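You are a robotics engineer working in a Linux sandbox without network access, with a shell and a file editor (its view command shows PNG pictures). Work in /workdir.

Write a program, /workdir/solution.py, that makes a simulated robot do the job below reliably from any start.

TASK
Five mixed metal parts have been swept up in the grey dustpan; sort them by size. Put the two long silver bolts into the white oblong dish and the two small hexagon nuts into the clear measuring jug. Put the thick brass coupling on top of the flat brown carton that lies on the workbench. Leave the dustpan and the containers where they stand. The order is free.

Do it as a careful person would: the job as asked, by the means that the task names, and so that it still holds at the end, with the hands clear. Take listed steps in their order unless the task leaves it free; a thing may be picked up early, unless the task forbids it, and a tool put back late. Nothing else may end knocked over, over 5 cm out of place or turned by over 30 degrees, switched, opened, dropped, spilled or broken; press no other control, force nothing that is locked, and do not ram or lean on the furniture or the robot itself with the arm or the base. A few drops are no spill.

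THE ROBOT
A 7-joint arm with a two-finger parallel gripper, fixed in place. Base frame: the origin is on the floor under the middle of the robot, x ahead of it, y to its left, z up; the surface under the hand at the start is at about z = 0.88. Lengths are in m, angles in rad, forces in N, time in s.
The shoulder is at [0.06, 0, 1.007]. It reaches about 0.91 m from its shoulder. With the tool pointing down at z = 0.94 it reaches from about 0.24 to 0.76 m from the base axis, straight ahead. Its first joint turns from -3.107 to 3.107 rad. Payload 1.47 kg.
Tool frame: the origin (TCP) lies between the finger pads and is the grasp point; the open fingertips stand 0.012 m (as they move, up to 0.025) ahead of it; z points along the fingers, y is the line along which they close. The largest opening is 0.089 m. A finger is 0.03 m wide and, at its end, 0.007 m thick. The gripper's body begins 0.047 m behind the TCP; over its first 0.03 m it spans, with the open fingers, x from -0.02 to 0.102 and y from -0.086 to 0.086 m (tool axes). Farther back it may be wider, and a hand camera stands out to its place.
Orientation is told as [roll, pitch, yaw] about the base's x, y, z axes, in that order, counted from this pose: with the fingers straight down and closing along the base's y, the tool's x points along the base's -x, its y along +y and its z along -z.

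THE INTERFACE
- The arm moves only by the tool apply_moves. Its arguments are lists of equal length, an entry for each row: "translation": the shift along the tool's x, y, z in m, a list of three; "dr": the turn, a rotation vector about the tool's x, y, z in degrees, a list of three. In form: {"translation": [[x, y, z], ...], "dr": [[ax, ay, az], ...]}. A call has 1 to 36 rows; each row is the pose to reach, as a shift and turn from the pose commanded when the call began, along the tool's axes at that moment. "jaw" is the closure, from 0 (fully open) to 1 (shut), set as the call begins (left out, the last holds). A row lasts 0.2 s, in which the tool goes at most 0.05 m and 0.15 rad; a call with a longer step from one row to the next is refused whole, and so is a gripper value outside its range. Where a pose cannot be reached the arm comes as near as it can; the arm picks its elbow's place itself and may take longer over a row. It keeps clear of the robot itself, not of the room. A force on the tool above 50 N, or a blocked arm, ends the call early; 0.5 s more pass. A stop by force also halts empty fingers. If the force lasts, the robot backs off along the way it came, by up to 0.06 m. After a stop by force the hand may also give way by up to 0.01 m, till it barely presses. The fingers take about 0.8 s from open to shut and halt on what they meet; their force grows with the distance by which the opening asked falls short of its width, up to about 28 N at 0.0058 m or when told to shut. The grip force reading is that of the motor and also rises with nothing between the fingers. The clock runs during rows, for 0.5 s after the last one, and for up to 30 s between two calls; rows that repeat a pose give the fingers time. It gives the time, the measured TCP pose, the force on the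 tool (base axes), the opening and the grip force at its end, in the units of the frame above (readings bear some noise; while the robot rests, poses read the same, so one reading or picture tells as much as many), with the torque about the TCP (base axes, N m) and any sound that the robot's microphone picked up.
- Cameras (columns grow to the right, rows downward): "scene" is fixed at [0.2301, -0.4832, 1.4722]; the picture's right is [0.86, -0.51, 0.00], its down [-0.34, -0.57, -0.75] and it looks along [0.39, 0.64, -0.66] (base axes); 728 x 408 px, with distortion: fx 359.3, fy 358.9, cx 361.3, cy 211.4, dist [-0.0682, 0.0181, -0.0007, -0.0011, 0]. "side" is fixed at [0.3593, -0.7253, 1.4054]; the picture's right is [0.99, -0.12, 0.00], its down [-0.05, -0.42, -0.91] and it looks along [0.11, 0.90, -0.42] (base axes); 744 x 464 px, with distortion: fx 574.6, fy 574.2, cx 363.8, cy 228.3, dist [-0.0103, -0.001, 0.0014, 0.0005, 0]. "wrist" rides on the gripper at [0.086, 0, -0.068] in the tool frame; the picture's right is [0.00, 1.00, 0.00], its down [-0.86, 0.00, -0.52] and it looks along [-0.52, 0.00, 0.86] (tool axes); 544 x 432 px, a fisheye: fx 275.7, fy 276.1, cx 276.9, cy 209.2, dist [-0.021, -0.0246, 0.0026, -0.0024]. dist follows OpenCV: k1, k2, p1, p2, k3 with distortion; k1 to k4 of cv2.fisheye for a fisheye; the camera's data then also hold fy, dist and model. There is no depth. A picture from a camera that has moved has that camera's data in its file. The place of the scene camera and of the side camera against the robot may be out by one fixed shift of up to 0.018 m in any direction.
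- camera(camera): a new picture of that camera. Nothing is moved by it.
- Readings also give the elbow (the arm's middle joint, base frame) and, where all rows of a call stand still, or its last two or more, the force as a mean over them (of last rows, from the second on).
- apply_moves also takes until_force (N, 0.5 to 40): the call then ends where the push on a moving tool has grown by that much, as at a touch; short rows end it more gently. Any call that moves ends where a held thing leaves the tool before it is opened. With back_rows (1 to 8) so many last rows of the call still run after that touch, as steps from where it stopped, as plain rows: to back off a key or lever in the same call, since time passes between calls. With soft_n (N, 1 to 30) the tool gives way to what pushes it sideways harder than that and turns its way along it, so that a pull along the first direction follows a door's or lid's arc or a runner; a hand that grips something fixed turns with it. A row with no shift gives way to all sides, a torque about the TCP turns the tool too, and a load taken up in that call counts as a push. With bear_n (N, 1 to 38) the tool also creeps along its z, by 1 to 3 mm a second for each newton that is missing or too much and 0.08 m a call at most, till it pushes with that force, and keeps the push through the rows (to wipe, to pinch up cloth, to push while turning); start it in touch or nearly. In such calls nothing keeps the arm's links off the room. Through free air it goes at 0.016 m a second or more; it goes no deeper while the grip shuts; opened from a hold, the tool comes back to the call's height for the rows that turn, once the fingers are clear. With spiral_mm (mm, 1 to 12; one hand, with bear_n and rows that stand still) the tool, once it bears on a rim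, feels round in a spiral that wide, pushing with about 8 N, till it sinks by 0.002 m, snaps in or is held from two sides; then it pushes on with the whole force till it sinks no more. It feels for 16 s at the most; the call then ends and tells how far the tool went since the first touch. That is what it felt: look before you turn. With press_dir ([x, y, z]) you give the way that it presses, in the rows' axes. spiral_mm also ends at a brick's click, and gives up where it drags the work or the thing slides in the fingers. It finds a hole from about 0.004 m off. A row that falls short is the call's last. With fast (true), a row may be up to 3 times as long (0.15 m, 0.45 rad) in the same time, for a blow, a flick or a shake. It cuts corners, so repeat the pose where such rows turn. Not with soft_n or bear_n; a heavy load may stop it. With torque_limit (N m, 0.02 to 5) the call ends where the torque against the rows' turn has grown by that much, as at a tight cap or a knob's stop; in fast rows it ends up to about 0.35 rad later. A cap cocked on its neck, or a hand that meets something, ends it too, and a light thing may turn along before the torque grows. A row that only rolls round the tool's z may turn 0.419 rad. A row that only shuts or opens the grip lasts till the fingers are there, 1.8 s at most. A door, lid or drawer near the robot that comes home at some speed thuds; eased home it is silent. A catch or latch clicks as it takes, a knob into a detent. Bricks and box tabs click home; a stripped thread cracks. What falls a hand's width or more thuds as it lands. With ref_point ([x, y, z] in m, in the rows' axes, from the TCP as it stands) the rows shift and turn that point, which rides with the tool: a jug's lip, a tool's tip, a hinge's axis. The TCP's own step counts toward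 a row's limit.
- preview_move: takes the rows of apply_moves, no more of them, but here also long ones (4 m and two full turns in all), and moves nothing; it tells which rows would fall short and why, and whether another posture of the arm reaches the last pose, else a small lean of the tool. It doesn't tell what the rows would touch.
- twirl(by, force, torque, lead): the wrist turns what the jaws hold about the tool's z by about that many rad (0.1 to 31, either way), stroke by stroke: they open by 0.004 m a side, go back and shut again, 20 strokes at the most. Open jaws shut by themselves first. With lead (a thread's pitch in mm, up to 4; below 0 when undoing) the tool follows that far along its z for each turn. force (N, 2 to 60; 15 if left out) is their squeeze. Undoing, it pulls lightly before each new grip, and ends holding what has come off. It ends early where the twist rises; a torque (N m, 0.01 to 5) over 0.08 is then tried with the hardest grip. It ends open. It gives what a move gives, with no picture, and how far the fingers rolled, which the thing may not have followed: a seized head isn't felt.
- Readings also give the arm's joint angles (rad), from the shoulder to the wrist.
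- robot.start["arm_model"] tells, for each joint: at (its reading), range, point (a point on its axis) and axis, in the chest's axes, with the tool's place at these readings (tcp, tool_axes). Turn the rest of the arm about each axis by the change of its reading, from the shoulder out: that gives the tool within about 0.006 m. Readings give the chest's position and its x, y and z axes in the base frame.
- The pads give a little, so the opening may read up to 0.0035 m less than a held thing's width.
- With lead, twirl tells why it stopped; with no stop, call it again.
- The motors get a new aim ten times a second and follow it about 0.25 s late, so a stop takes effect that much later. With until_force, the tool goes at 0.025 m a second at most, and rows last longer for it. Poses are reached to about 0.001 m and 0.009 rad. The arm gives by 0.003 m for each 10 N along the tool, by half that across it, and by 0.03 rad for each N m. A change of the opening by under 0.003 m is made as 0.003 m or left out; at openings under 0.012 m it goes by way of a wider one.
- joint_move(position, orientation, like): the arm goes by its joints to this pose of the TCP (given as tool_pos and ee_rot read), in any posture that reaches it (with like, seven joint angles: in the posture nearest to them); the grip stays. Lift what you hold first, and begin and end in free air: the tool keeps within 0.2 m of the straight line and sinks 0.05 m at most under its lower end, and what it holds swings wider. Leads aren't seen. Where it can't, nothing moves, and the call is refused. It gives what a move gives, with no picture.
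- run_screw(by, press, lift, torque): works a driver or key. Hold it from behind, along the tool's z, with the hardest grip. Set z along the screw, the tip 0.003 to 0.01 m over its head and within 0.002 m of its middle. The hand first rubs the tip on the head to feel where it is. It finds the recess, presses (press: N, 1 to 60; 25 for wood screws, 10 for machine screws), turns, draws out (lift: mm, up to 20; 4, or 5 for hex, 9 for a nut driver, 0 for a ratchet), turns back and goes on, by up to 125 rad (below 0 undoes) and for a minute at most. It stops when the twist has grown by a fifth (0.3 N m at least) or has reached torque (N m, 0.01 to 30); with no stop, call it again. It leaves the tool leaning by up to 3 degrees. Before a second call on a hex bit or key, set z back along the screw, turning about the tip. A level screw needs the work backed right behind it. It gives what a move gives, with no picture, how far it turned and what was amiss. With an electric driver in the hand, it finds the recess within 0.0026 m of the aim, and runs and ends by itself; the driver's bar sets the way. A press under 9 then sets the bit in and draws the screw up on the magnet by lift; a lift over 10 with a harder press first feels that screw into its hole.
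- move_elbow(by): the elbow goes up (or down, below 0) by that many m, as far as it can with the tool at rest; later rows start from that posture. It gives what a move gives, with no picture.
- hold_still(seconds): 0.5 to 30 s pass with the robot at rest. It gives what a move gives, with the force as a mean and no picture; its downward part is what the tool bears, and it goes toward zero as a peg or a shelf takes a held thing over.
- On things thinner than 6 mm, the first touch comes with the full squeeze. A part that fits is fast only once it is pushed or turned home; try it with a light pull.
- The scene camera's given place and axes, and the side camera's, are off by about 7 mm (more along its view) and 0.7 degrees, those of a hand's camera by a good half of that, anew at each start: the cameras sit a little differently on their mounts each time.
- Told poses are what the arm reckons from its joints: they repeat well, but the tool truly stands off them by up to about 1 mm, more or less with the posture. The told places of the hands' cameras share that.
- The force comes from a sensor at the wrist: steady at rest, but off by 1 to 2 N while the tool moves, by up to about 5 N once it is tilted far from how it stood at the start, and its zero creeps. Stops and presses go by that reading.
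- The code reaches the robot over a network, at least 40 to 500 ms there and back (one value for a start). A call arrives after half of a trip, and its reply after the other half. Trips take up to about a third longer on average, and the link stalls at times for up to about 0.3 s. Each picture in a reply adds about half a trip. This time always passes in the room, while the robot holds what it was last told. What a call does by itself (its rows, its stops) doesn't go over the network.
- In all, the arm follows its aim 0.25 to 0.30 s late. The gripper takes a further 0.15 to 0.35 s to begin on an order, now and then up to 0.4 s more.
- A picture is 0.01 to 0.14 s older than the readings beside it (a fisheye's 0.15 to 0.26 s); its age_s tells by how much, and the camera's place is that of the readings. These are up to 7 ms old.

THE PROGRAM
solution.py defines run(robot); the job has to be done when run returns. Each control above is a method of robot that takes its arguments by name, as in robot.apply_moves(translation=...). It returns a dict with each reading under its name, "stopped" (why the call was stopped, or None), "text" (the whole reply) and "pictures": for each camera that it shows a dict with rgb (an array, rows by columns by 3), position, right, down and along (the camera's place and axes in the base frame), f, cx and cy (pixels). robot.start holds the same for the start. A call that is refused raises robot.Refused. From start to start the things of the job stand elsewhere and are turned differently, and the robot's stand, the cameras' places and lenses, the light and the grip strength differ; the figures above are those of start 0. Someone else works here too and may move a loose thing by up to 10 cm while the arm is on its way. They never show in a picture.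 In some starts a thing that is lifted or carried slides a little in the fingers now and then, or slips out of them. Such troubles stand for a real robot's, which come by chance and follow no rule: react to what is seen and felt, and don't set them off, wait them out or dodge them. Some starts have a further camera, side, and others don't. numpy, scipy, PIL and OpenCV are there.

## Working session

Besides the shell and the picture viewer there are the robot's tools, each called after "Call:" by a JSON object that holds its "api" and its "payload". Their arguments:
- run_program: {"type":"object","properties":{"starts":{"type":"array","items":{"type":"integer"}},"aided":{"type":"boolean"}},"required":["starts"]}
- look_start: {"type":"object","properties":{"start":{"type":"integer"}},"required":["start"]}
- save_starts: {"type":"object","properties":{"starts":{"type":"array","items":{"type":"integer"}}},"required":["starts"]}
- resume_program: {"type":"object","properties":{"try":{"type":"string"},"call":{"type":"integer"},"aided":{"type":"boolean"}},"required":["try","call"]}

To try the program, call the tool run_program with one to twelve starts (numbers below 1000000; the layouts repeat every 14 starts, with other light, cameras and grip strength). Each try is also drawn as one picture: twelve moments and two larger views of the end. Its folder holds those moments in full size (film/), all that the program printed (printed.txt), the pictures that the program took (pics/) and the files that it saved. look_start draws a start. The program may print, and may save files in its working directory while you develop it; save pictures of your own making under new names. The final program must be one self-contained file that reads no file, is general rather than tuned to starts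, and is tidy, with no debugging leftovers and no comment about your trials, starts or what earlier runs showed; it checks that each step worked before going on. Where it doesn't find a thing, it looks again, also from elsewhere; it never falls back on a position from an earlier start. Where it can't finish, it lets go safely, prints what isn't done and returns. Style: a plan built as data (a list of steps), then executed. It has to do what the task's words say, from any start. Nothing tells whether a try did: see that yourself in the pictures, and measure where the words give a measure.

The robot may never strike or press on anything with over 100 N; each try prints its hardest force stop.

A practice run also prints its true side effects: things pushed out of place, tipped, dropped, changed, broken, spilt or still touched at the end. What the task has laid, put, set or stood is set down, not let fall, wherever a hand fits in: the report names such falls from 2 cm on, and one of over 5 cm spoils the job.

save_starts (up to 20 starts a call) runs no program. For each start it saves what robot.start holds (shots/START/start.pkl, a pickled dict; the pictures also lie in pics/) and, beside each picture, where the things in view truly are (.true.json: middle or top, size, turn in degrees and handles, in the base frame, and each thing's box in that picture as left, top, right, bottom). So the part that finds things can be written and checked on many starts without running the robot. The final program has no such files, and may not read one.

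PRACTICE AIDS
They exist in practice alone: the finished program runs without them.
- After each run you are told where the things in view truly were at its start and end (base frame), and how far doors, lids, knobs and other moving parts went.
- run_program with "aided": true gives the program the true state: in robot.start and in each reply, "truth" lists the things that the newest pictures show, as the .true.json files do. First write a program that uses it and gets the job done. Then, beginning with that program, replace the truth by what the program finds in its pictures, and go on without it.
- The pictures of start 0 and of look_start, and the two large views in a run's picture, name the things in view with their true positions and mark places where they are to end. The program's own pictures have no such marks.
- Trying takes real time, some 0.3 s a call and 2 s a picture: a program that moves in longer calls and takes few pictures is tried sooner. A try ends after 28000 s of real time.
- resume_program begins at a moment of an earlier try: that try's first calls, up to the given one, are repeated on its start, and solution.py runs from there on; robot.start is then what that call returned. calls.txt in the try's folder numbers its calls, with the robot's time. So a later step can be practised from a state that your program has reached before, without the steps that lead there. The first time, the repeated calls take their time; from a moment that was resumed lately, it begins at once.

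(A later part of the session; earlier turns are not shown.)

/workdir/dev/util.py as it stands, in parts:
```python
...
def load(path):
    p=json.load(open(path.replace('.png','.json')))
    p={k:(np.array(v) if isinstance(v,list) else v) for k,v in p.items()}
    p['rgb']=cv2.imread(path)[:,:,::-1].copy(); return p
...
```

View /workdir/dev/a.png

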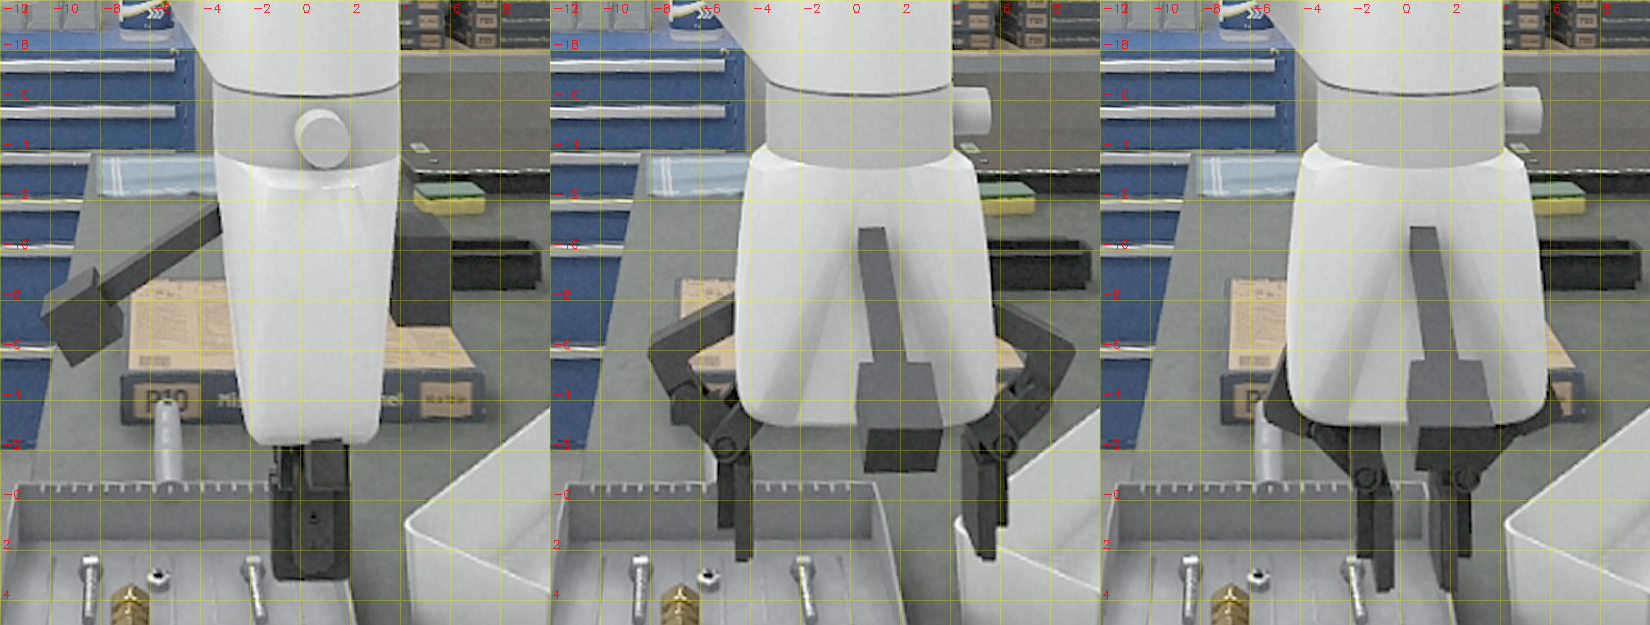

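```bash
cd /workdir; python3 -c "
import pickle
for s in range(20):
    d=pickle.load(open(f'shots/{s}/start.pkl','rb')); print(s,d['tool_pos'],d['joint angles'],d['elbow'],d['chest position'],d['pictures']['wrist']['cx'],d['pictures']['wrist']['dist'])
"
cat > solution.py <<'E'
import numpy as np, time, pickle
from scipy.spatial.transform import Rotation as Rot
R0=np.diag([-1.,1,-1])
def Rof(r): return Rot.from_euler('xyz',r['ee_rot']).as_matrix()@R0
def down(yaw,pitch=0): return Rot.from_euler('ZY',[yaw,pitch],degrees=True).as_matrix()@R0
def run(robot):
    S={'r':robot.start,'yaw':0.}; T={}; log=[]
    def upd(r):
        for t in r['truth']:
            if t['name'] not in('bolt','nut'): T[t['name']]=t
    upd(robot.start)
    def go(p,yaw,pitch=0,step=0.04,**k):
        r=S['r']; p0=np.array(r['tool_pos']); Rc=Rof(r); y0=S['yaw']; t0=S.get('pitch',0)
        n=int(max(2,np.ceil(np.linalg.norm(p-p0)/step),np.ceil(np.hypot(yaw-y0,pitch-t0)/7.5)))
        f=np.arange(1,n+1)/n
        r=robot.apply_moves(translation=[(Rc.T@(p-p0)*i).tolist() for i in f],dr=[Rot.from_matrix(Rc.T@down(y0+(yaw-y0)*i,t0+(pitch-t0)*i)).as_rotvec(degrees=True).tolist() for i in f],**k)
        S.update(r=r,yaw=yaw,pitch=pitch)
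        print(np.round(p,3),round(yaw),pitch,'->',r['tool_pos'],r['stopped'],r['contact_force'],r['finger_gap'],r['joint angles'],r['elbow'],r['time'])
        return r
    def snap(tag,cam='wrist'):
        r=robot.camera(camera=cam); upd(r); log.append(dict(tag=tag,pic=r['pictures'][cam],truth=r['truth'],pos=S['r']['tool_pos'],rot=S['r']['ee_rot'],gap=S['r']['finger_gap'])); return r
    def pol(r,a,z): return np.array([r*np.cos(np.radians(a)),r*np.sin(np.radians(a)),z])
    for a in (-30,15,60):
        go(pol(.38,a,1.27),a); snap(f'survey{a}')
    def above(name,back,z,pitch=0):
        c=np.array(T[name]['centre']); a=np.degrees(np.arctan2(c[1],c[0])); r=min(np.hypot(*c[:2])-back,.62)
        go(pol(max(r,.33),a,z),a,pitch); snap(name)
    above('water panel carton',.15,1.2)
    above('dustpan',0,1.12)
    d=T['dustpan']; a=d['yaw']+180; u=pol(1,a,0); c=np.array(d['centre'])-u*.06
    go(np.array([c[0],c[1],1.04])+u*.05,a); snap('parts')
    go(np.array([c[0],c[1],.98])+u*.04,a); snap('parts_low')
    go(np.array([c[0],c[1],1.15]),a)
    above('soaking dish',.1,1.17)
    above('measuring jug',.08,1.2)
    above('measuring jug',.0,1.12)
    print(T)
    pickle.dump((log,T),open('log.pkl','wb'))
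E
```

```text
0 [0.3882, -0.0513, 1.2489] [-1.742, -0.691, 0.777, 1.463, 0.559, 2.136, 2.37] [0.123, 0.149, 1.2572] [0.0001, 0.0001, 1.0069] 276.9 [-0.021  -0.0246  0.0026 -0.0024]
1 [0.2902, 0.266, 1.2396] [0.829, -0.257, 0.023, 1.503, 0.005, 1.897, -2.295] [0.0431, -0.016, 1.304] [-0.0, 0.0001, 1.0071] 276.9 [-0.021  -0.0246  0.0026 -0.0024]
2 [0.3076, -0.0905, 1.3145] [-0.674, -0.346, 0.187, 1.293, 0.08, 2.19, 2.69] [0.0259, 0.039, 1.3] [0.0001, 0.0, 1.0068] 276.9 [-0.021  -0.0246  0.0026 -0.0024]
3 [-0.0016, 0.4136, 1.216] [1.679, -0.079, 0.037, 1.4, 0.003, 1.82, -1.426] [0.0549, 0.0289, 1.3029] [0.0, 0.0, 1.0071] 276.9 [-0.021  -0.0246  0.0026 -0.0024]
4 [0.3001, 0.2593, 1.2162] [0.813, -0.295, 0.009, 1.613, 0.0, 1.822, -2.32] [0.036, -0.0251, 1.3029] [-0.0002, -0.0, 1.0071] 276.9 [-0.021  -0.0246  0.0026 -0.0024]
5 [0.2124, 0.3283, 1.2773] [1.089, -0.136, 0.04, 1.253, 0.007, 2.025, -2.014] [0.0641, 0.012, 1.3041] [-0.0001, -0.0002, 1.0072] 276.9 [-0.021  -0.0246  0.0026 -0.0024]
6 [0.3084, 0.242, 1.2548] [0.771, -0.243, 0.002, 1.438, 0.0, 1.948, -2.368] [0.046, -0.013, 1.3038] [-0.0002, 0.0001, 1.0072] 276.9 [-0.021  -0.0246  0.0026 -0.0024]
7 [0.3879, -0.054, 1.263] [-1.745, -0.635, 0.796, 1.389, 0.534, 2.157, 2.402] [0.1219, 0.1362, 1.2651] [-0.0001, -0.0, 1.0069] 276.9 [-0.021  -0.0246  0.0026 -0.0024]
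8 [0.3, -0.2163, 1.2737] [-0.538, -0.279, -0.136, 1.401, -0.042, 2.016, 2.456] [0.03, 0.01, 1.303] [0.0, -0.0001, 1.007] 276.9 [-0.021  -0.0246  0.0026 -0.0024]
9 [0.3191, 0.0297, 1.3002] [1.285, -0.552, -0.541, 1.37, -0.347, 2.227, -2.546] [0.0531, -0.118, 1.28] [-0.0, -0.0, 1.007] 276.9 [-0.021  -0.0246  0.0026 -0.0024]
10 [0.2703, 0.1722, 1.2958] [0.85, -0.375, -0.096, 1.4, -0.04, 2.114, -2.4] [0.025, -0.048, 1.299] [-0.0002, 0.0, 1.0071] 276.9 [-0.021  -0.0246  0.0026 -0.0024]
11 [0.3713, -0.1719, 1.2162] [-0.668, -0.291, 0.122, 1.607, 0.037, 1.822, 2.601] [0.037, 0.0261, 1.303] [0.0, -0.0, 1.007] 276.9 [-0.021  -0.0246  0.0026 -0.0024]
12 [0.3166, 0.0533, 1.2974] [1.461, -0.581, -0.562, 1.375, -0.382, 2.239, -2.407] [0.074, -0.1261, 1.2761] [0.0001, 0.0002, 1.0068] 276.9 [-0.021  -0.0246  0.0026 -0.0024]
13 [0.3688, 0.2361, 1.216] [0.723, -0.182, -0.058, 1.506, -0.01, 1.815, -2.48] [0.0609, -0.003, 1.3052] [0.0, 0.0, 1.0069] 276.9 [-0.021  -0.0246  0.0026 -0.0024]
14 [0.3171, 0.0478, 1.2711] [0.723, -0.499, -0.283, 1.555, -0.152, 2.065, -2.74] [-0.0021, -0.074, 1.2882] [0.0001, 0.0002, 1.0071] 276.9 [-0.021  -0.0246  0.0026 -0.0024]
15 [0.3204, 0.0043, 1.2888] [1.614, -0.745, -0.574, 1.4, -0.534, 2.33, -2.353] [0.0959, -0.165, 1.2521] [0.0001, -0.0001, 1.0068] 276.9 [-0.021  -0.0246  0.0026 -0.0024]
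16 [0.2676, 0.2535, 1.2379] [0.876, -0.337, 0.005, 1.58, 0.002, 1.899, -2.258] [0.0291, -0.036, 1.301] [-0.0001, -0.0001, 1.007] 276.9 [-0.021  -0.0246  0.0026 -0.0024]
17 [0.295, 0.3152, 1.2161] [0.922, -0.168, 0.007, 1.492, 0.0, 1.813, -2.213] [0.0619, 0.0031, 1.305] [-0.0002, -0.0, 1.007] 276.9 [-0.021  -0.0246  0.0026 -0.0024]
18 [0.4493, -0.1105, 1.2161] [-2.087, -0.689, 1.023, 1.396, 0.656, 2.049, 2.297] [0.181, 0.1209, 1.2509] [-0.0002, -0.0001, 1.007] 276.9 [-0.021  -0.0246  0.0026 -0.0024]
19 [0.3031, -0.1037, 1.2974] [-0.688, -0.398, 0.161, 1.405, 0.073, 2.126, 2.639] [0.0141, 0.0479, 1.297] [0.0001, 0.0, 1.0068] 276.9 [-0.021  -0.0246  0.0026 -0.0024]
```

Call:
{"api": "run_program", "payload": {"starts": [0,3], "aided": true}}

```text
start 0: the program ran to its end; ended at 32 s after 21 calls; force stops 0; side effects: none; picture: runs/003_start0/film.png
truly, at the start (base frame, m): bolt middle [0.431, 0.12, 0.892], turned -90.0 degrees; soaking dish middle [0.672, 0.144, 0.922], turned -133.0 degrees; bolt middle [0.311, 0.12, 0.892], turned -90.0 degrees; nut middle [0.391, 0.07, 0.888], turned -90.0 degrees; measuring jug middle [0.571, -0.218, 0.952], turned -78.0 degrees; nut middle [0.361, 0.14, 0.888], turned -90.0 degrees; brass coupling middle [0.341, 0.07, 0.898], turned -90.0 degrees; water panel carton middle [0.502, 0.53, 0.905], turned 0.0 degrees; hose clip middle [0.271, -0.13, 0.886], turned -90.0 degrees; dustpan middle [0.371, 0.158, 0.912], turned -90.0 degrees
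truly, at the end (base frame, m): bolt middle [0.431, 0.12, 0.892], turned -90.0 degrees; soaking dish middle [0.672, 0.144, 0.922], turned -133.0 degrees; bolt middle [0.311, 0.12, 0.892], turned -90.0 degrees; nut middle [0.391, 0.07, 0.888], turned -90.0 degrees; measuring jug middle [0.571, -0.218, 0.952], turned -78.0 degrees; nut middle [0.361, 0.14, 0.888], turned -90.0 degrees; brass coupling middle [0.341, 0.07, 0.898], turned -90.0 degrees; water panel carton middle [0.502, 0.53, 0.905], turned 0.0 degrees; power switch middle [0.664, -0.395, 1.126], turned to 0.0 degrees (shut 0.0, open 70.0); humidity dial middle [0.665, -0.435, 1.228], turned to 0.0 degrees (shut 0.0, open 270.0); water valve lever middle [0.556, -0.425, 0.945], turned to 0.0 degrees (shut 0.0, open 90.0); blower switch middle [0.664, -0.475, 1.126], turned to 0.0 degrees (shut 0.0, open 70.0); hose clip middle [0.271, -0.13, 0.886], turned -90.0 degrees
truly, parts that move: humidity dial turns from 0 (shut) to 270 (open) degrees: 0 at the start, 0 to 0 on the way, 0 at the end; power switch turns from 0 (shut) to 70 (open) degrees: 0 at the start, 0 to 0 on the way, 0 at the end; carton flap turns from 0 (shut) to 170 (open) degrees: -0 at the start, -0 to -0 on the way, -0 at the end; tuck tongue turns from 0 (shut) to 95 (open) degrees: -0 at the start, -0 to -0 on the way, -0 at the end; blower switch turns from 0 (shut) to 70 (open) degrees: 0 at the start, 0 to 0 on the way, 0 at the end; water valve lever turns from 0 (shut) to 90 (open) degrees: 0 at the start, 0 to 0 on the way, 0 at the end
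1902] 29.0
[ 0.571 -0.218  1.12 ] -21 0 -> [0.5701, -0.2192, 1.121] None [0.2, -0.1, 0.0] 0.0888 [-2.855, -1.126, 1.077, 1.084, 1.342, 2.185, 2.525] [0.3171, 0.027, 1.1559] 31.7
{'soaking dish': {'name': 'soaking dish', 'centre': [0.672, 0.144, 0.922], 'size': [0.31, 0.12, 0.085], 'yaw': -133.0, 'tilt': 0, 'foot_top_z': [0.88, 0.965]}, 'measuring jug': {'name': 'measuring jug', 'centre': [0.571, -0.218, 0.952], 'size': [0.173, 0.12, 0.145], 'yaw': -78.0, 'tilt': 0, 'foot_top_z': [0.88, 1.025], 'handles': [[0.588, -0.297, 0.96]]}, 'brass coupling': {'name': 'brass coupling', 'centre': [0.341, 0.07, 0.898], 'size': [0.052, 0.031, 0.027], 'yaw': -90.0, 'tilt': 0, 'foot_top_z': [0.884, 0.911]}, 'water panel carton': {'name': 'water panel carton', 'centre': [0.502, 0.53, 0.905], 'size': [0.346, 0.264, 0.05], 'yaw': 0.0, 'tilt': 0, 'foot_top_z': [0.88, 0.93]}, 'hose clip': {'name': 'hose clip', 'centre': [0.271, -0.13, 0.886], 'size': [0.042, 0.049, 0.012], 'yaw': -90.0, 'tilt': 0, 'foot_top_z': [0.88, 0.892]}, 'dustpan': {'name': 'dustpan', 'centre': [0.371, 0.158, 0.912], 'size': [0.343, 0.245, 0.064], 'yaw': -90.0, 'tilt': 0, 'foot_top_z': [0.88, 0.944], 'handles': [[0.371, 0.277, 0.929]]}, 'humidity dial': {'name': 'humidity dial', 'centre': [0.665, -0.435, 1.228], 'handles': [[0.657, -0.435, 1.228]], 'moves': 'turns', 'axis': [1.0, 0.0, 0.0], 'pivot': [0.675, -0.435, 1.228], 'now': 0.0, 'shut_open': [0.0, 270.0]}, 'power switch': {'name': 'power switch', 'centre': [0.664, -0.395, 1.126], 'handles': [[0.657, -0.395, 1.126]], 'moves': 'turns', 'axis': [1.0, 0.0, 0.0], 'pivot': [0.675, -0.395, 1.126], 'now': 0.0, 'shut_open': [0.0, 70.0]}, 'carton flap': {'name': 'carton flap', 'centre': [0.328, 0.53, 0.904], 'moves': 'turns', 'axis': [0.0, -1.0, 0.0], 'pivot': [0.328, 0.53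, 0.881], 'now': -0.0, 'shut_open': [0.0, 170.0]}, 'tuck tongue': {'name': 'tuck tongue', 'centre': [0.336, 0.53, 0.927], 'moves': 'turns', 'axis': [0.0, -1.0, 0.0], 'pivot': [0.328, 0.53, 0.927], 'now': -0.0, 'shut_open': [0.0, 95.0]}, 'blower switch': {'name': 'blower switch', 'centre': [0.664, -0.475, 1.126], 'handles': [[0.657, -0.475, 1.126]], 'moves': 'turns', 'axis': [1.0, 0.0, 0.0], 'pivot': [0.675, -0.475, 1.126], 'now': 0.0, 'shut_open': [0.0, 70.0]}, 'water valve lever': {'name': 'water valve lever', 'centre': [0.556, -0.425, 0.945], 'handles': [[0.544, -0.425, 0.946]], 'moves': 'turns', 'axis': [0.0, 0.0, 1.0], 'pivot': [0.6, -0.425, 0.94], 'now': 0.0, 'shut_open': [0.0, 90.0]}}

start 3: the program crashed; ended at 22 s after 13 calls; force stops 0; side effects: none; picture: runs/003_start3/film.png
truly, at the start (base frame, m): bolt middle [0.247, 0.487, 0.892], turned -45.0 degrees; soaking dish middle [0.504, 0.517, 0.922], turned -23.0 degrees; bolt middle [0.162, 0.402, 0.892], turned -45.0 degrees; nut middle [0.254, 0.424, 0.888], turned -45.0 degrees; measuring jug middle [0.433, 0.102, 0.952], turned -116.0 degrees; nut middle [0.183, 0.452, 0.888], turned -45.0 degrees; brass coupling middle [0.218, 0.388, 0.898], turned -45.0 degrees; water panel carton middle [0.007, 0.827, 0.905], turned 45.0 degrees; dustpan middle [0.178, 0.472, 0.912], turned -45.0 degrees; tuck tongue middle [-0.11, 0.71, 0.927], turned to -0.0 degrees (shut 0.0, open 95.0); carton flap middle [-0.116, 0.704, 0.904], turned to -0.0 degrees (shut 0.0, open 170.0)
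truly, at the end (base frame, m): bolt middle [0.247, 0.487, 0.892], turned -45.0 degrees; soaking dish middle [0.504, 0.517, 0.922], turned -23.0 degrees; bolt middle [0.162, 0.402, 0.892], turned -45.0 degrees; nut middle [0.254, 0.424, 0.888], turned -45.0 degrees; measuring jug middle [0.433, 0.102, 0.952], turned -116.0 degrees; nut middle [0.183, 0.452, 0.888], turned -45.0 degrees; brass coupling middle [0.218, 0.388, 0.898], turned -45.0 degrees; water panel carton middle [0.007, 0.827, 0.905], turned 45.0 degrees; dustpan middle [0.178, 0.472, 0.912], turned -45.0 degrees; hose clip middle [0.31, 0.197, 0.886], turned -45.0 degrees; carton flap middle [-0.116, 0.704, 0.904], turned to -0.0 degrees (shut 0.0, open 170.0)
truly, parts that move: tuck tongue turns from 0 (shut) to 95 (open) degrees: -0 at the start, -0 to -0 on the way, -0 at the end; carton flap turns from 0 (shut) to 170 (open) degrees: -0 at the start, -0 to -0 on the way, -0 at the end; power switch turns from 0 (shut) to 70 (open) degrees: 0 at the start, 0 to 0 on the way, 0 at the end; blower switch turns from 0 (shut) to 70 (open) degrees: 0 at the start, 0 to 0 on the way, 0 at the end; water valve lever turns from 0 (shut) to 90 (open) degrees: 0 at the start, 0 to 0 on the way, 0 at the end
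[ 0.329 -0.19   1.27 ] -30 0 -> [0.3291, -0.1898, 1.2695] None [0.1, 0.6, 0.2] 0.0888 [1.602, -0.983, -0.572, 1.265, -0.953, 2.559, -2.225] [0.095, -0.2179, 1.2061] 4.3
[0.367 0.098 1.27 ] 15 0 -> [0.3676, 0.0983, 1.2704] None [0.3, -0.3, 0.0] 0.0888 [2.157, -0.787, -0.726, 1.337, -0.7, 2.321, -2.323] [0.1892, -0.1302, 1.2419] 7.2
[0.19  0.329 1.27 ] 60 0 -> [0.1902, 0.3292, 1.2711] None [0.7, -0.3, 0.0] 0.0888 [2.684, -0.463, -0.911, 1.297, -0.422, 2.1, -2.583] [0.1701, -0.008, 1.2839] 10.1
[0.005 0.62  1.2  ] 90 0 -> [0.056, 0.5377, 1.218] None [0.2, -0.1, 0.4] 0.0888 [1.616, 0.63, -0.138, 0.368, 0.093, 2.14, -3.009] [0.058, 0.2148, 1.2129] 14.1
[0.178 0.472 1.12 ] 69 0 -> [0.178, 0.4716, 1.1204] None [-0.1, -0.2, 0.2] 0.0888 [1.162, 0.049, 0.168, 1.545, -0.005, 1.552, -3.023] [0.0777, 0.0641, 1.297] 16.6
[0.185 0.465 1.04 ] 135 0 -> [0.1826, 0.4658, 1.0552] None [0.4, 0.2, -0.2] 0.0888 [0.59, 1.639, 2.492, 1.653, -1.581, 2.489, -3.063] [0.2879, 0.1901, 1.0291] 21.3
Traceback (most recent call last):
  File "solution.py", line 32, in run
    go(np.array([c[0],c[1],.98])+u*.04,a); snap('parts_low')
    ~~^^^^^^^^^^^^^^^^^^^^^^^^^^^^^^^^^^^
  File "solution.py", line 16, in go
    r=robot.apply_moves(translation=[(Rc.T@(p-p0)*i).tolist() for i in f],dr=[Rot.from_matrix(Rc.T@down(y0+(yaw-y0)*i,t0+(pitch-t0)*i)).as_rotvec(degrees=True).tolist() for i in f],**k)
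Refused: row 1 steps farther than a row can; nothing moved
```

```bash
cd /workdir; python3 -c "
import sys; sys.path.insert(0,'dev')
from util import *
log,T=pickle.load(open('runs/003_start0/log.pkl','rb'))
print([l['tag'] for l in log])
ims=[log[i]['pic']['rgb'][:,:,::-1] for i in [0,3,4,7,8,9]]
cv2.imwrite('dev/a.png',np.vstack([np.hstack(ims[:3]),np.hstack(ims[3:])]))
ims=[cv2.resize(log[i]['pic']['rgb'][:300,90:450,::-1],None,fx=2.5,fy=2.5,interpolation=cv2.INTER_CUBIC) for i in [5,6]]
cv2.imwrite('dev/b.png',np.hstack(ims))
"; head -14 runs/003_start0/printed.txt | cut -c1-220
```

```text
['survey-30', 'survey15', 'survey60', 'water panel carton', 'dustpan', 'parts', 'parts_low', 'soaking dish', 'measuring jug', 'measuring jug']
[ 0.329 -0.19   1.27 ] -30 0 -> [0.3289, -0.1897, 1.2701] None [-0.1, 0.2, 0.2] 0.0888 [-2.016, -0.522, 0.784, 1.372, 0.428, 2.117, 2.592] [0.1431, 0.0871, 1.2803] 1.5
[0.367 0.098 1.27 ] 15 0 -> [0.3674, 0.0976, 1.2689] None [0.0, 0.0, -0.1] 0.0888 [-1.553, -0.81, 0.717, 1.346, 0.703, 2.325, 2.402] [0.091, 0.1849, 1.238] 5.3
[0.19  0.329 1.27 ] 60 0 -> [0.188, 0.3278, 1.2701] None [0.0, 0.0, 0.0] 0.0888 [-1.414, -1.103, 0.312, 1.141, 1.363, 2.857, 2.178] [0.0391, 0.2389, 1.184] 8.5
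[0.399 0.421 1.2  ] 47 0 -> [0.3994, 0.4233, 1.2004] None [-0.1, 0.2, 0.0] 0.0888 [-1.881, -0.986, 0.874, 0.613, 1.763, 2.429, 2.845] [0.1668, 0.203, 1.1969] 12.0
[0.371 0.158 1.12 ] 23 0 -> [0.3701, 0.1584, 1.1202] None [0.0, -0.2, -0.1] 0.0888 [-1.799, -1.531, 0.524, 1.838, 1.086, 2.545, 1.96] [0.1519, 0.2771, 1.064] 14.7
[0.371 0.148 1.04 ] 90 0 -> [0.3707, 0.1474, 1.0398] None [0.3, 0.0, 0.1] 0.0888 [-1.539, -1.6, 0.738, 2.117, 1.07, 2.274, 0.885] [0.0859, 0.2949, 1.037] 17.8
[0.371 0.138 0.98 ] 90 0 -> [0.3719, 0.1371, 0.9796] None [0.3, 0.0, -0.1] 0.0888 [-1.492, -1.737, 0.833, 2.283, 1.169, 2.227, 0.862] [0.0759, 0.297, 0.9941] 19.5
[0.371 0.098 1.15 ] 90 0 -> [0.3703, 0.0983, 1.1498] None [-0.1, 0.0, -0.1] 0.0888 [-1.677, -1.292, 0.634, 1.834, 0.885, 2.313, 0.784] [0.1189, 0.2649, 1.1281] 22.6
[0.574 0.123 1.17 ] 12 0 -> [0.5748, 0.124, 1.1706] None [0.0, 0.2, 0.0] 0.0888 [-2.281, -1.079, 0.948, 0.981, 1.424, 2.334, 2.59] [0.251, 0.157, 1.173] 25.9
[ 0.496 -0.189  1.2  ] -21 0 -> [0.4951, -0.1896, 1.1991] None [0.3, 0.1, -0.3] 0.0888 [-2.758, -1.005, 0.929, 1.133, 1.197, 2.328, 2.416] [0.2901, 0.0479, 1.1902] 29.0
[ 0.571 -0.218  1.12 ] -21 0 -> [0.5701, -0.2192, 1.121] None [0.2, -0.1, 0.0] 0.0888 [-2.855, -1.126, 1.077, 1.084, 1.342, 2.185, 2.525] [0.3171, 0.027, 1.1559] 31.7
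{'soaking dish': {'name': 'soaking dish', 'centre': [0.672, 0.144, 0.922], 'size': [0.31, 0.12, 0.085], 'yaw': -133.0, 'tilt': 0, 'foot_top_z': [0.88, 0.965]}, 'measuring jug': {'name': 'measuring jug', 'centre': [0.571,
```

View /workdir/dev/a.png

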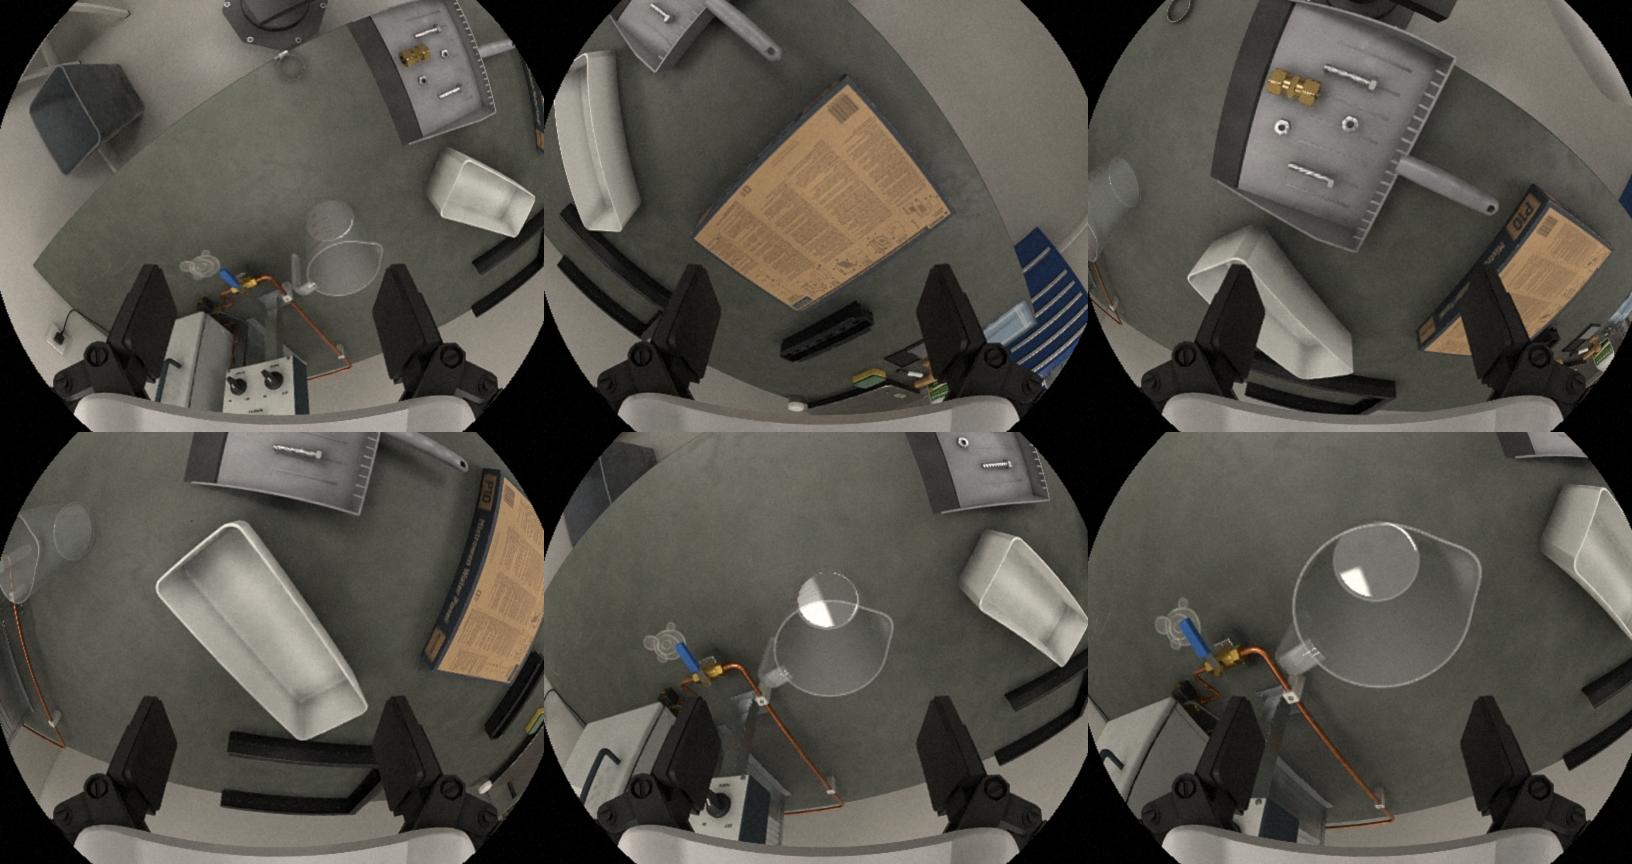

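View /workdir/dev/b.png

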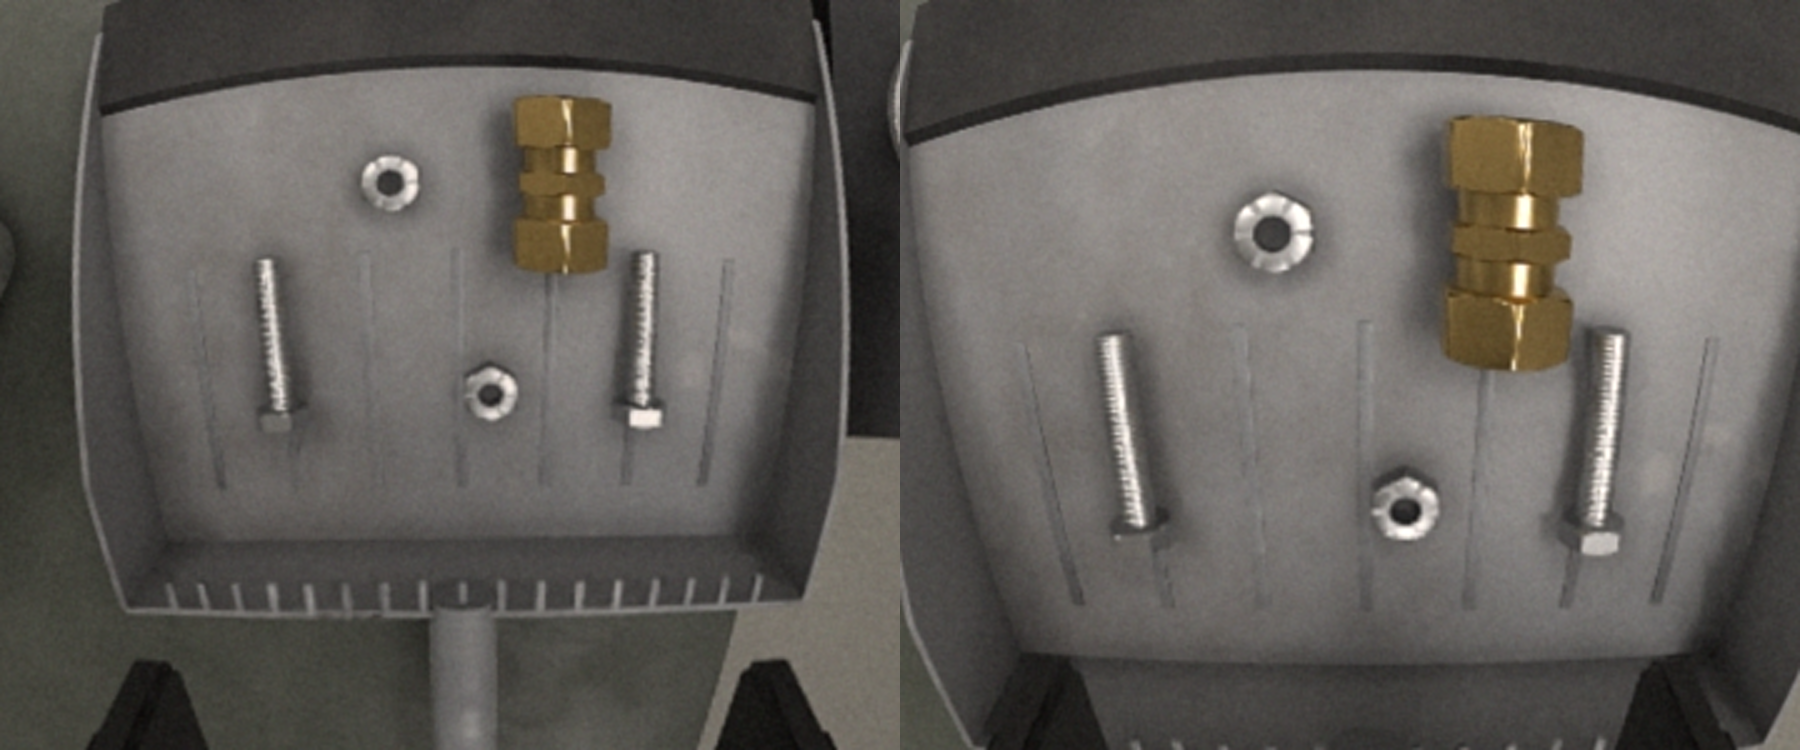

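```bash
cd /workdir; cat > solution.py <<'E'
import numpy as np, time, pickle
from scipy.spatial.transform import Rotation as Rot
R0=np.diag([-1.,1,-1]); SH=np.array([.06,0])
def unit(a): return np.array([np.cos(a),np.sin(a)])
def az(p): return np.arctan2(p[1]-SH[1],p[0]-SH[0])
def orient(p,yaw,lean): 
    a=az(p); return Rot.from_rotvec(lean*np.array([np.sin(a),-np.cos(a),0])).as_matrix()@Rot.from_euler('z',yaw).as_matrix()@R0
def Rof(r): return Rot.from_euler('xyz',r['ee_rot']).as_matrix()@R0
class Kin:
    def __init__(s,start):
        m=start['arm_model']; c=np.array(start['chest position'])
        s.q0=np.array(m['at']); s.lim=np.array(m['range']); s.pt=np.array(m['point'])+c; s.ax=np.array(m['axis']); s.ax/=np.linalg.norm(s.ax,axis=1)[:,None]
        s.p=np.array(m['tcp'])+c; s.R=Rof(start)
    def fk(s,q):
        R=np.eye(3); t=np.zeros(3); A=[];P=[]
        for a,p,Q in zip(s.ax,s.pt,Rot.from_rotvec(s.ax*(q-s.q0)[:,None]).as_matrix()):
            A.append(R@a); P.append(R@p+t); t=t+R@(p-Q@p); R=R@Q
        p=R@s.p+t; A=np.array(A)
        return p,R@s.R,np.vstack([np.cross(A,p-np.array(P)).T,A.T])
    def ik(s,p,yaw,lean):
        R=orient(p,yaw,lean); a=az(p)
        q=np.array([a,0.2,0,1.4,0,1.3,np.pi-(yaw-a)%(2*np.pi)])
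        for _ in range(40):
            pp,RR,J=s.fk(q); e=np.r_[p-pp,Rot.from_matrix(R@RR.T).as_rotvec()]
            if np.linalg.norm(e)<1e-4: return q
            J[:,2]=0
            q=q+np.clip(J.T@np.linalg.solve(J@J.T+1e-4*np.eye(6),e),-.4,.4)
        return None
def run(robot):
    K=Kin(robot.start)
    S={'r':robot.start}; T={}; log=[]
    def upd(r):
        for t in r['truth']:
            if t['name'] not in('bolt','nut'): T[t['name']]=t
    upd(robot.start)
    def show(tag,p):
        r=S['r']; print(tag,np.round(p,3),'->',r['tool_pos'],r['stopped'],r['contact_force'],r['finger_gap'],r['joint angles'],r['time'])
    def jm(p,yaw,lean=0):
        q=K.ik(p,yaw,lean); 
        S['r']=robot.joint_move(position=list(p),orientation=Rot.from_matrix(orient(p,yaw,lean)@R0.T).as_euler('xyz').tolist(),like=q.tolist())
        S.update(psi=(yaw-az(p))%(2*np.pi),lean=lean); show('jm',p)
    def go(p,yaw,lean=0,step=0.04,**k):
        p=np.array(p,float); r=S['r']; p0=np.array(r['tool_pos']); Rc=Rof(r)
        a=np.array([np.linalg.norm(p0[:2]-SH),az(p0),p0[2],S['psi'],S['lean']]); b=np.array([np.linalg.norm(p[:2]-SH),az(p),p[2],(yaw-az(p))%(2*np.pi),lean])
        d=b-a; n=int(max(2,np.ceil(np.linalg.norm([d[0],d[1]*max(a[0],b[0]),d[2]])/step),np.ceil(np.hypot(d[1]+d[3],d[4])/.13)))
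        if n>36:
            m=(a+b)/2; go(np.r_[SH+m[0]*unit(m[1]),m[2]],m[1]+m[3],m[4],step,**k); return go(p,yaw,lean,step,**k)
        tr=[];dr=[]
        for i in range(1,n+1):
            m=a+d*i/n; x=np.r_[SH+m[0]*unit(m[1]),m[2]]
            tr.append((Rc.T@(x-p0)).tolist()); dr.append(Rot.from_matrix(Rc.T@orient(x,m[1]+m[3],m[4])).as_rotvec(degrees=True).tolist())
        S['r']=r=robot.apply_moves(translation=tr,dr=dr,**k); S.update(psi=b[3],lean=lean); show('go',p)
        return r
    def jaw(gap):
        S['r']=robot.apply_moves(translation=[[0,0,0]],dr=[[0,0,0]],jaw=1-gap/.0888); show('jaw',[gap])
    def snap(tag,cam='wrist'):
        r=robot.camera(camera=cam); upd(r); log.append(dict(tag=tag,pic=r['pictures'][cam],truth=r['truth'],pos=S['r']['tool_pos'],rot=S['r']['ee_rot'],gap=S['r']['finger_gap'])); return r['truth']
    def pol(r,a,z): return np.r_[SH+r*unit(a),z]
    def best(p,yaw): # yaw or yaw+pi, camera outward
        return yaw if np.cos(yaw-az(p))<0 else yaw+np.pi
    try:
        aa=np.radians([-35,15,65])
        if az(robot.start['tool_pos'])>.3: aa=aa[::-1]
        for i,a in enumerate(aa):
            (go if i else jm)(pol(.38,a,1.25),a+np.pi,np.radians(40)); snap('survey')
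        for name,dest in [('brass coupling','water panel carton'),('bolt','soaking dish'),('bolt','soaking dish'),('nut','measuring jug'),('nut','measuring jug')]:
            d=T['dustpan']; c=np.array(d['centre'][:2])+.06*unit(np.radians(d['yaw'])); yaw=best(c,np.radians(d['yaw']))
            go(np.r_[c+.04*unit(yaw),1.09],yaw); tr=snap('pan')
            t=min([t for t in tr if t['name']==name],key=lambda t:np.linalg.norm(np.array(t['centre'][:2])-c))
            p=np.array(t['centre'][:2]); yaw=best(p,np.radians(t['yaw']))
            go(np.r_[p+.03*unit(yaw),.98],yaw,jaw=1-{'nut':.034,'bolt':.032}.get(name,.048)/.0888); tr=snap('close')
            t=min([t for t in tr if t['name']==name],key=lambda t:np.linalg.norm(np.array(t['centre'][:2])-p)); p=np.array(t['centre'][:2])
            go(np.r_[p,.94],yaw); snap('over')
            go(np.r_[p,.914],yaw,step=.005,until_force=4)
            r=go(np.r_[p,.904],yaw,step=.001,until_force=3)
            go(np.r_[p,r['tool_pos'][2]+(.0035 if name=='brass coupling' else .002)],yaw)
            jaw(0)
            go(np.r_[p,1.09],yaw,step=.03); snap('lifted')
            d=T[dest]; c=np.array(d['centre'][:2]); u=unit(np.radians(d['yaw'])); lean=0
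            if dest=='measuring jug':
                c=c-u*.02; yaw=az(c)+np.pi
                go(np.r_[c-.03*unit(az(c)),1.12],yaw,.2); snap('jug'); d=T[dest]; c=np.array(d['centre'][:2])-.02*unit(np.radians(d['yaw']))
                go(np.r_[c,1.06],yaw); snap('jug2')
                go(np.r_[c,.99],yaw,step=.02); 
                r=go(np.r_[c,.96],yaw,step=.002,until_force=2); snap('in');snap('in','side')
                jaw(.026)
            elif dest=='soaking dish':
                s=np.clip((SH-c)@u,-.07,.07) ; S['n']=S.get('n',0)+1
                if S['n']==2: s-=np.sign(s)*.05
                c=c+u*s; yaw=best(c,np.radians(d['yaw'])+np.pi/2); lean=np.clip((np.linalg.norm(c-SH)-.66)/.25,0,.4)
                go(np.r_[c-.05*unit(az(c)),1.09],yaw,lean+.3); snap('dish')
                go(np.r_[c,1.0],yaw,lean); go(np.r_[c,.925],yaw,lean,step=.005,until_force=4)
                go(np.r_[c,.90],yaw,lean,step=.0015,until_force=3); snap('in');snap('in','side')
                jaw(.03)
            else:
                v=np.array([-u[1],u[0]]); c=c+u*np.clip((SH-c)@u,-.1,.1)+v*np.clip((SH-c)@v,-.06,.06); yaw=az(c)+np.pi;lean=np.clip((np.linalg.norm(c-SH)-.66)/.25,0,.4)
                go(np.r_[c-.05*unit(az(c)),1.12],yaw,lean+.3); snap('carton')
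                go(np.r_[c,.97],yaw,lean); go(np.r_[c,.945],yaw,lean,step=.0015,until_force=3)
                jaw(.05)
            go(np.r_[c,1.09],yaw,lean); snap('after')
    finally:
        pickle.dump((log,T),open('log.pkl','wb'))
E
```

```text
(no output)
```

Call:
{"api": "run_program", "payload": {"starts": [0], "aided": true}}

```text
start 0: the program crashed; ended at 0 s after 1 calls; force stops 0; side effects: none; picture: runs/004_start0/film.png
truly, at the start (base frame, m): bolt middle [0.431, 0.12, 0.892], turned -90.0 degrees; soaking dish middle [0.672, 0.144, 0.922], turned -133.0 degrees; bolt middle [0.311, 0.12, 0.892], turned -90.0 degrees; nut middle [0.391, 0.07, 0.888], turned -90.0 degrees; measuring jug middle [0.571, -0.218, 0.952], turned -78.0 degrees; nut middle [0.361, 0.14, 0.888], turned -90.0 degrees; brass coupling middle [0.341, 0.07, 0.898], turned -90.0 degrees; water panel carton middle [0.502, 0.53, 0.905], turned 0.0 degrees; hose clip middle [0.271, -0.13, 0.886], turned -90.0 degrees; dustpan middle [0.371, 0.158, 0.912], turned -90.0 degrees
truly, at the end (base frame, m): bolt middle [0.431, 0.12, 0.892], turned -90.0 degrees; soaking dish middle [0.672, 0.144, 0.922], turned -133.0 degrees; bolt middle [0.311, 0.12, 0.892], turned -90.0 degrees; nut middle [0.391, 0.07, 0.888], turned -90.0 degrees; measuring jug middle [0.571, -0.218, 0.952], turned -78.0 degrees; nut middle [0.361, 0.14, 0.888], turned -90.0 degrees; brass coupling middle [0.341, 0.07, 0.898], turned -90.0 degrees; water panel carton middle [0.502, 0.53, 0.905], turned 0.0 degrees; hose clip middle [0.271, -0.13, 0.886], turned -90.0 degrees; dustpan middle [0.371, 0.158, 0.912], turned -90.0 degrees
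Traceback (most recent call last):
  File "solution.py", line 65, in run
    (go if i else jm)(pol(.38,a,1.25),a+np.pi,np.radians(40)); snap('survey')
    ~~~~~~~~~~~~~~~~~^^^^^^^^^^^^^^^^^^^^^^^^^^^^^^^^^^^^^^^^
  File "solution.py", line 40, in jm
    S['r']=robot.joint_move(position=list(p),orientation=Rot.from_matrix(orient(p,yaw,lean)@R0.T).as_euler('xyz').tolist(),like=q.tolist())
           ~~~~~~~~~~~~~~~~^^^^^^^^^^^^^^^^^^^^^^^^^^^^^^^^^^^^^^^^^^^^^^^^^^^^^^^^^^^^^^^^^^^^^^^^^^^^^^^^^^^^^^^^^^^^^^^^^^^^^^^^^^^^^^^^
Refused: it found no way there; nothing moved
```

```bash
cd /workdir; python3 -c "
import sys; sys.path.insert(0,'dev')
from util import *
from solution import *
np.set_printoptions(precision=3,suppress=True)
for s in [0,9,15,18]:
  st=pickle.load(open(f'shots/{s}/start.pkl','rb')); K=Kin(st)
  for a in np.radians([-35,15]):
    p=np.r_[SH+.38*unit(a),1.25]
    q=K.ik(p,a+np.pi,.7); print(s,K.q0,q)
    print(np.array([K.fk(K.q0+(q-K.q0)*f)[0] for f in np.linspace(0,1,6)]).T)
"
```

```text
0 [-1.742 -0.692  0.777  1.462  0.558  2.136  2.371] [-0.611 -0.753  0.     2.158  0.     1.037  0.   ]
[[ 0.388  0.376  0.363  0.355  0.357  0.371]
 [-0.051 -0.085 -0.122 -0.16  -0.194 -0.218]
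 [ 1.249  1.261  1.271  1.274  1.268  1.25 ]]
0 [-1.742 -0.692  0.777  1.462  0.558  2.136  2.371] [ 0.262 -0.753  0.     2.158  0.     1.037  0.   ]
[[ 0.388  0.386  0.387  0.396  0.412  0.427]
 [-0.051 -0.029 -0.011  0.009  0.043  0.098]
 [ 1.249  1.261  1.271  1.274  1.268  1.25 ]]
9 [ 1.285 -0.551 -0.541  1.37  -0.347  2.227 -2.546] [-0.611 -0.753  0.     2.158  0.     1.036 -0.   ]
[[ 0.319  0.343  0.365  0.382  0.387  0.371]
 [ 0.03   0.005 -0.03  -0.078 -0.141 -0.218]
 [ 1.3    1.293  1.286  1.278  1.266  1.25 ]]
9 [ 1.285 -0.551 -0.541  1.37  -0.347  2.227 -2.546] [ 0.261 -0.753  0.     2.158  0.     1.036 -0.   ]
[[0.319 0.338 0.357 0.377 0.401 0.427]
 [0.03  0.054 0.076 0.094 0.102 0.098]
 [1.3   1.293 1.286 1.278 1.266 1.25 ]]
15 [ 1.614 -0.745 -0.574  1.4   -0.533  2.331 -2.353] [-0.611 -0.753  0.     2.157  0.     1.039 -0.001]
[[ 0.321  0.325  0.339  0.362  0.379  0.371]
 [ 0.004 -0.01  -0.028 -0.064 -0.127 -0.218]
 [ 1.289  1.293  1.293  1.286  1.272  1.25 ]]
15 [ 1.614 -0.745 -0.574  1.4   -0.533  2.331 -2.353] [ 0.262 -0.753  0.     2.156 -0.     1.039 -0.001]
[[0.321 0.322 0.332 0.353 0.386 0.427]
 [0.004 0.036 0.069 0.096 0.108 0.098]
 [1.289 1.293 1.293 1.286 1.272 1.25 ]]
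18 [-2.088 -0.689  1.022  1.396  0.657  2.05   2.296] [-0.611 -0.753  0.     2.159  0.     1.036 -0.   ]
[[ 0.449  0.425  0.397  0.373  0.363  0.371]
 [-0.111 -0.122 -0.141 -0.167 -0.196 -0.218]
 [ 1.216  1.243  1.267  1.279  1.274  1.25 ]]
18 [-2.088 -0.689  1.022  1.396  0.657  2.05   2.296] [ 0.261 -0.753  0.     2.158  0.001  1.036 -0.001]
[[ 0.449  0.441  0.425  0.415  0.418  0.427]
 [-0.111 -0.057 -0.018  0.012  0.044  0.098]
 [ 1.216  1.243  1.267  1.279  1.274  1.25 ]]
```

```bash
cd /workdir; cat >> dev/util.py <<'E'
def rays(p,uv):
    uv=np.array(uv,float).reshape(-1,1,2); K=np.array([[p['f'],0,p['cx']],[0,p['fy'],p['cy']],[0,0,1]])
    n=(cv2.fisheye.undistortPoints(uv,K,p['dist']) if p['model']=='fisheye' else cv2.undistortPoints(uv,K,p['dist'])).reshape(-1,2)
    return n[:,:1]*p['right']+n[:,1:]*p['down']+p['along']
def back(p,uv,z):
    d=rays(p,uv); return p['position']+d*((z-p['position'][2])/d[:,2])[:,None]
E
python3 -c "
import sys; sys.path.insert(0,'dev')
from util import *
np.set_printoptions(precision=3,suppress=True)
sx,sy=728/640,408/400
for s,b in [(0,(65,342)),(1,(426,185)),(2,(336,240)),(5,(468,255)),(8,(487,303))]:
  p=load(f'shots/{s}/pics/000_scene.png'); print(s,back(p,[(b[0]*sx,b[1]*sy)],.745))
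"
```

```text
0 [[-0.123  0.156  0.745]]
1 [[-0.106  0.191  0.745]]
2 [[-0.086  0.188  0.745]]
5 [[-0.111  0.177  0.745]]
8 [[-0.095  0.165  0.745]]
```

```bash
cd /workdir; sed -i 's/pol(.38,a,1.25),a+np.pi,np.radians(40)/pol(.42,a,1.30),a+np.pi,np.radians(30)/' solution.py
python3 - <<'E'
s=open('/workdir/solution.py').read()
s=s.replace("""c=c-u*.02; yaw=az(c)+np.pi
                go(np.r_[c-.03*unit(az(c)),1.12],yaw,.2)""","""c=c-u*.02; yaw=az(c)+np.pi*1.5
                go(np.r_[c+.02*unit(yaw),1.13],yaw,0)""")
open('/workdir/solution.py','w').write(s)
E
```

```text
(no output)
```

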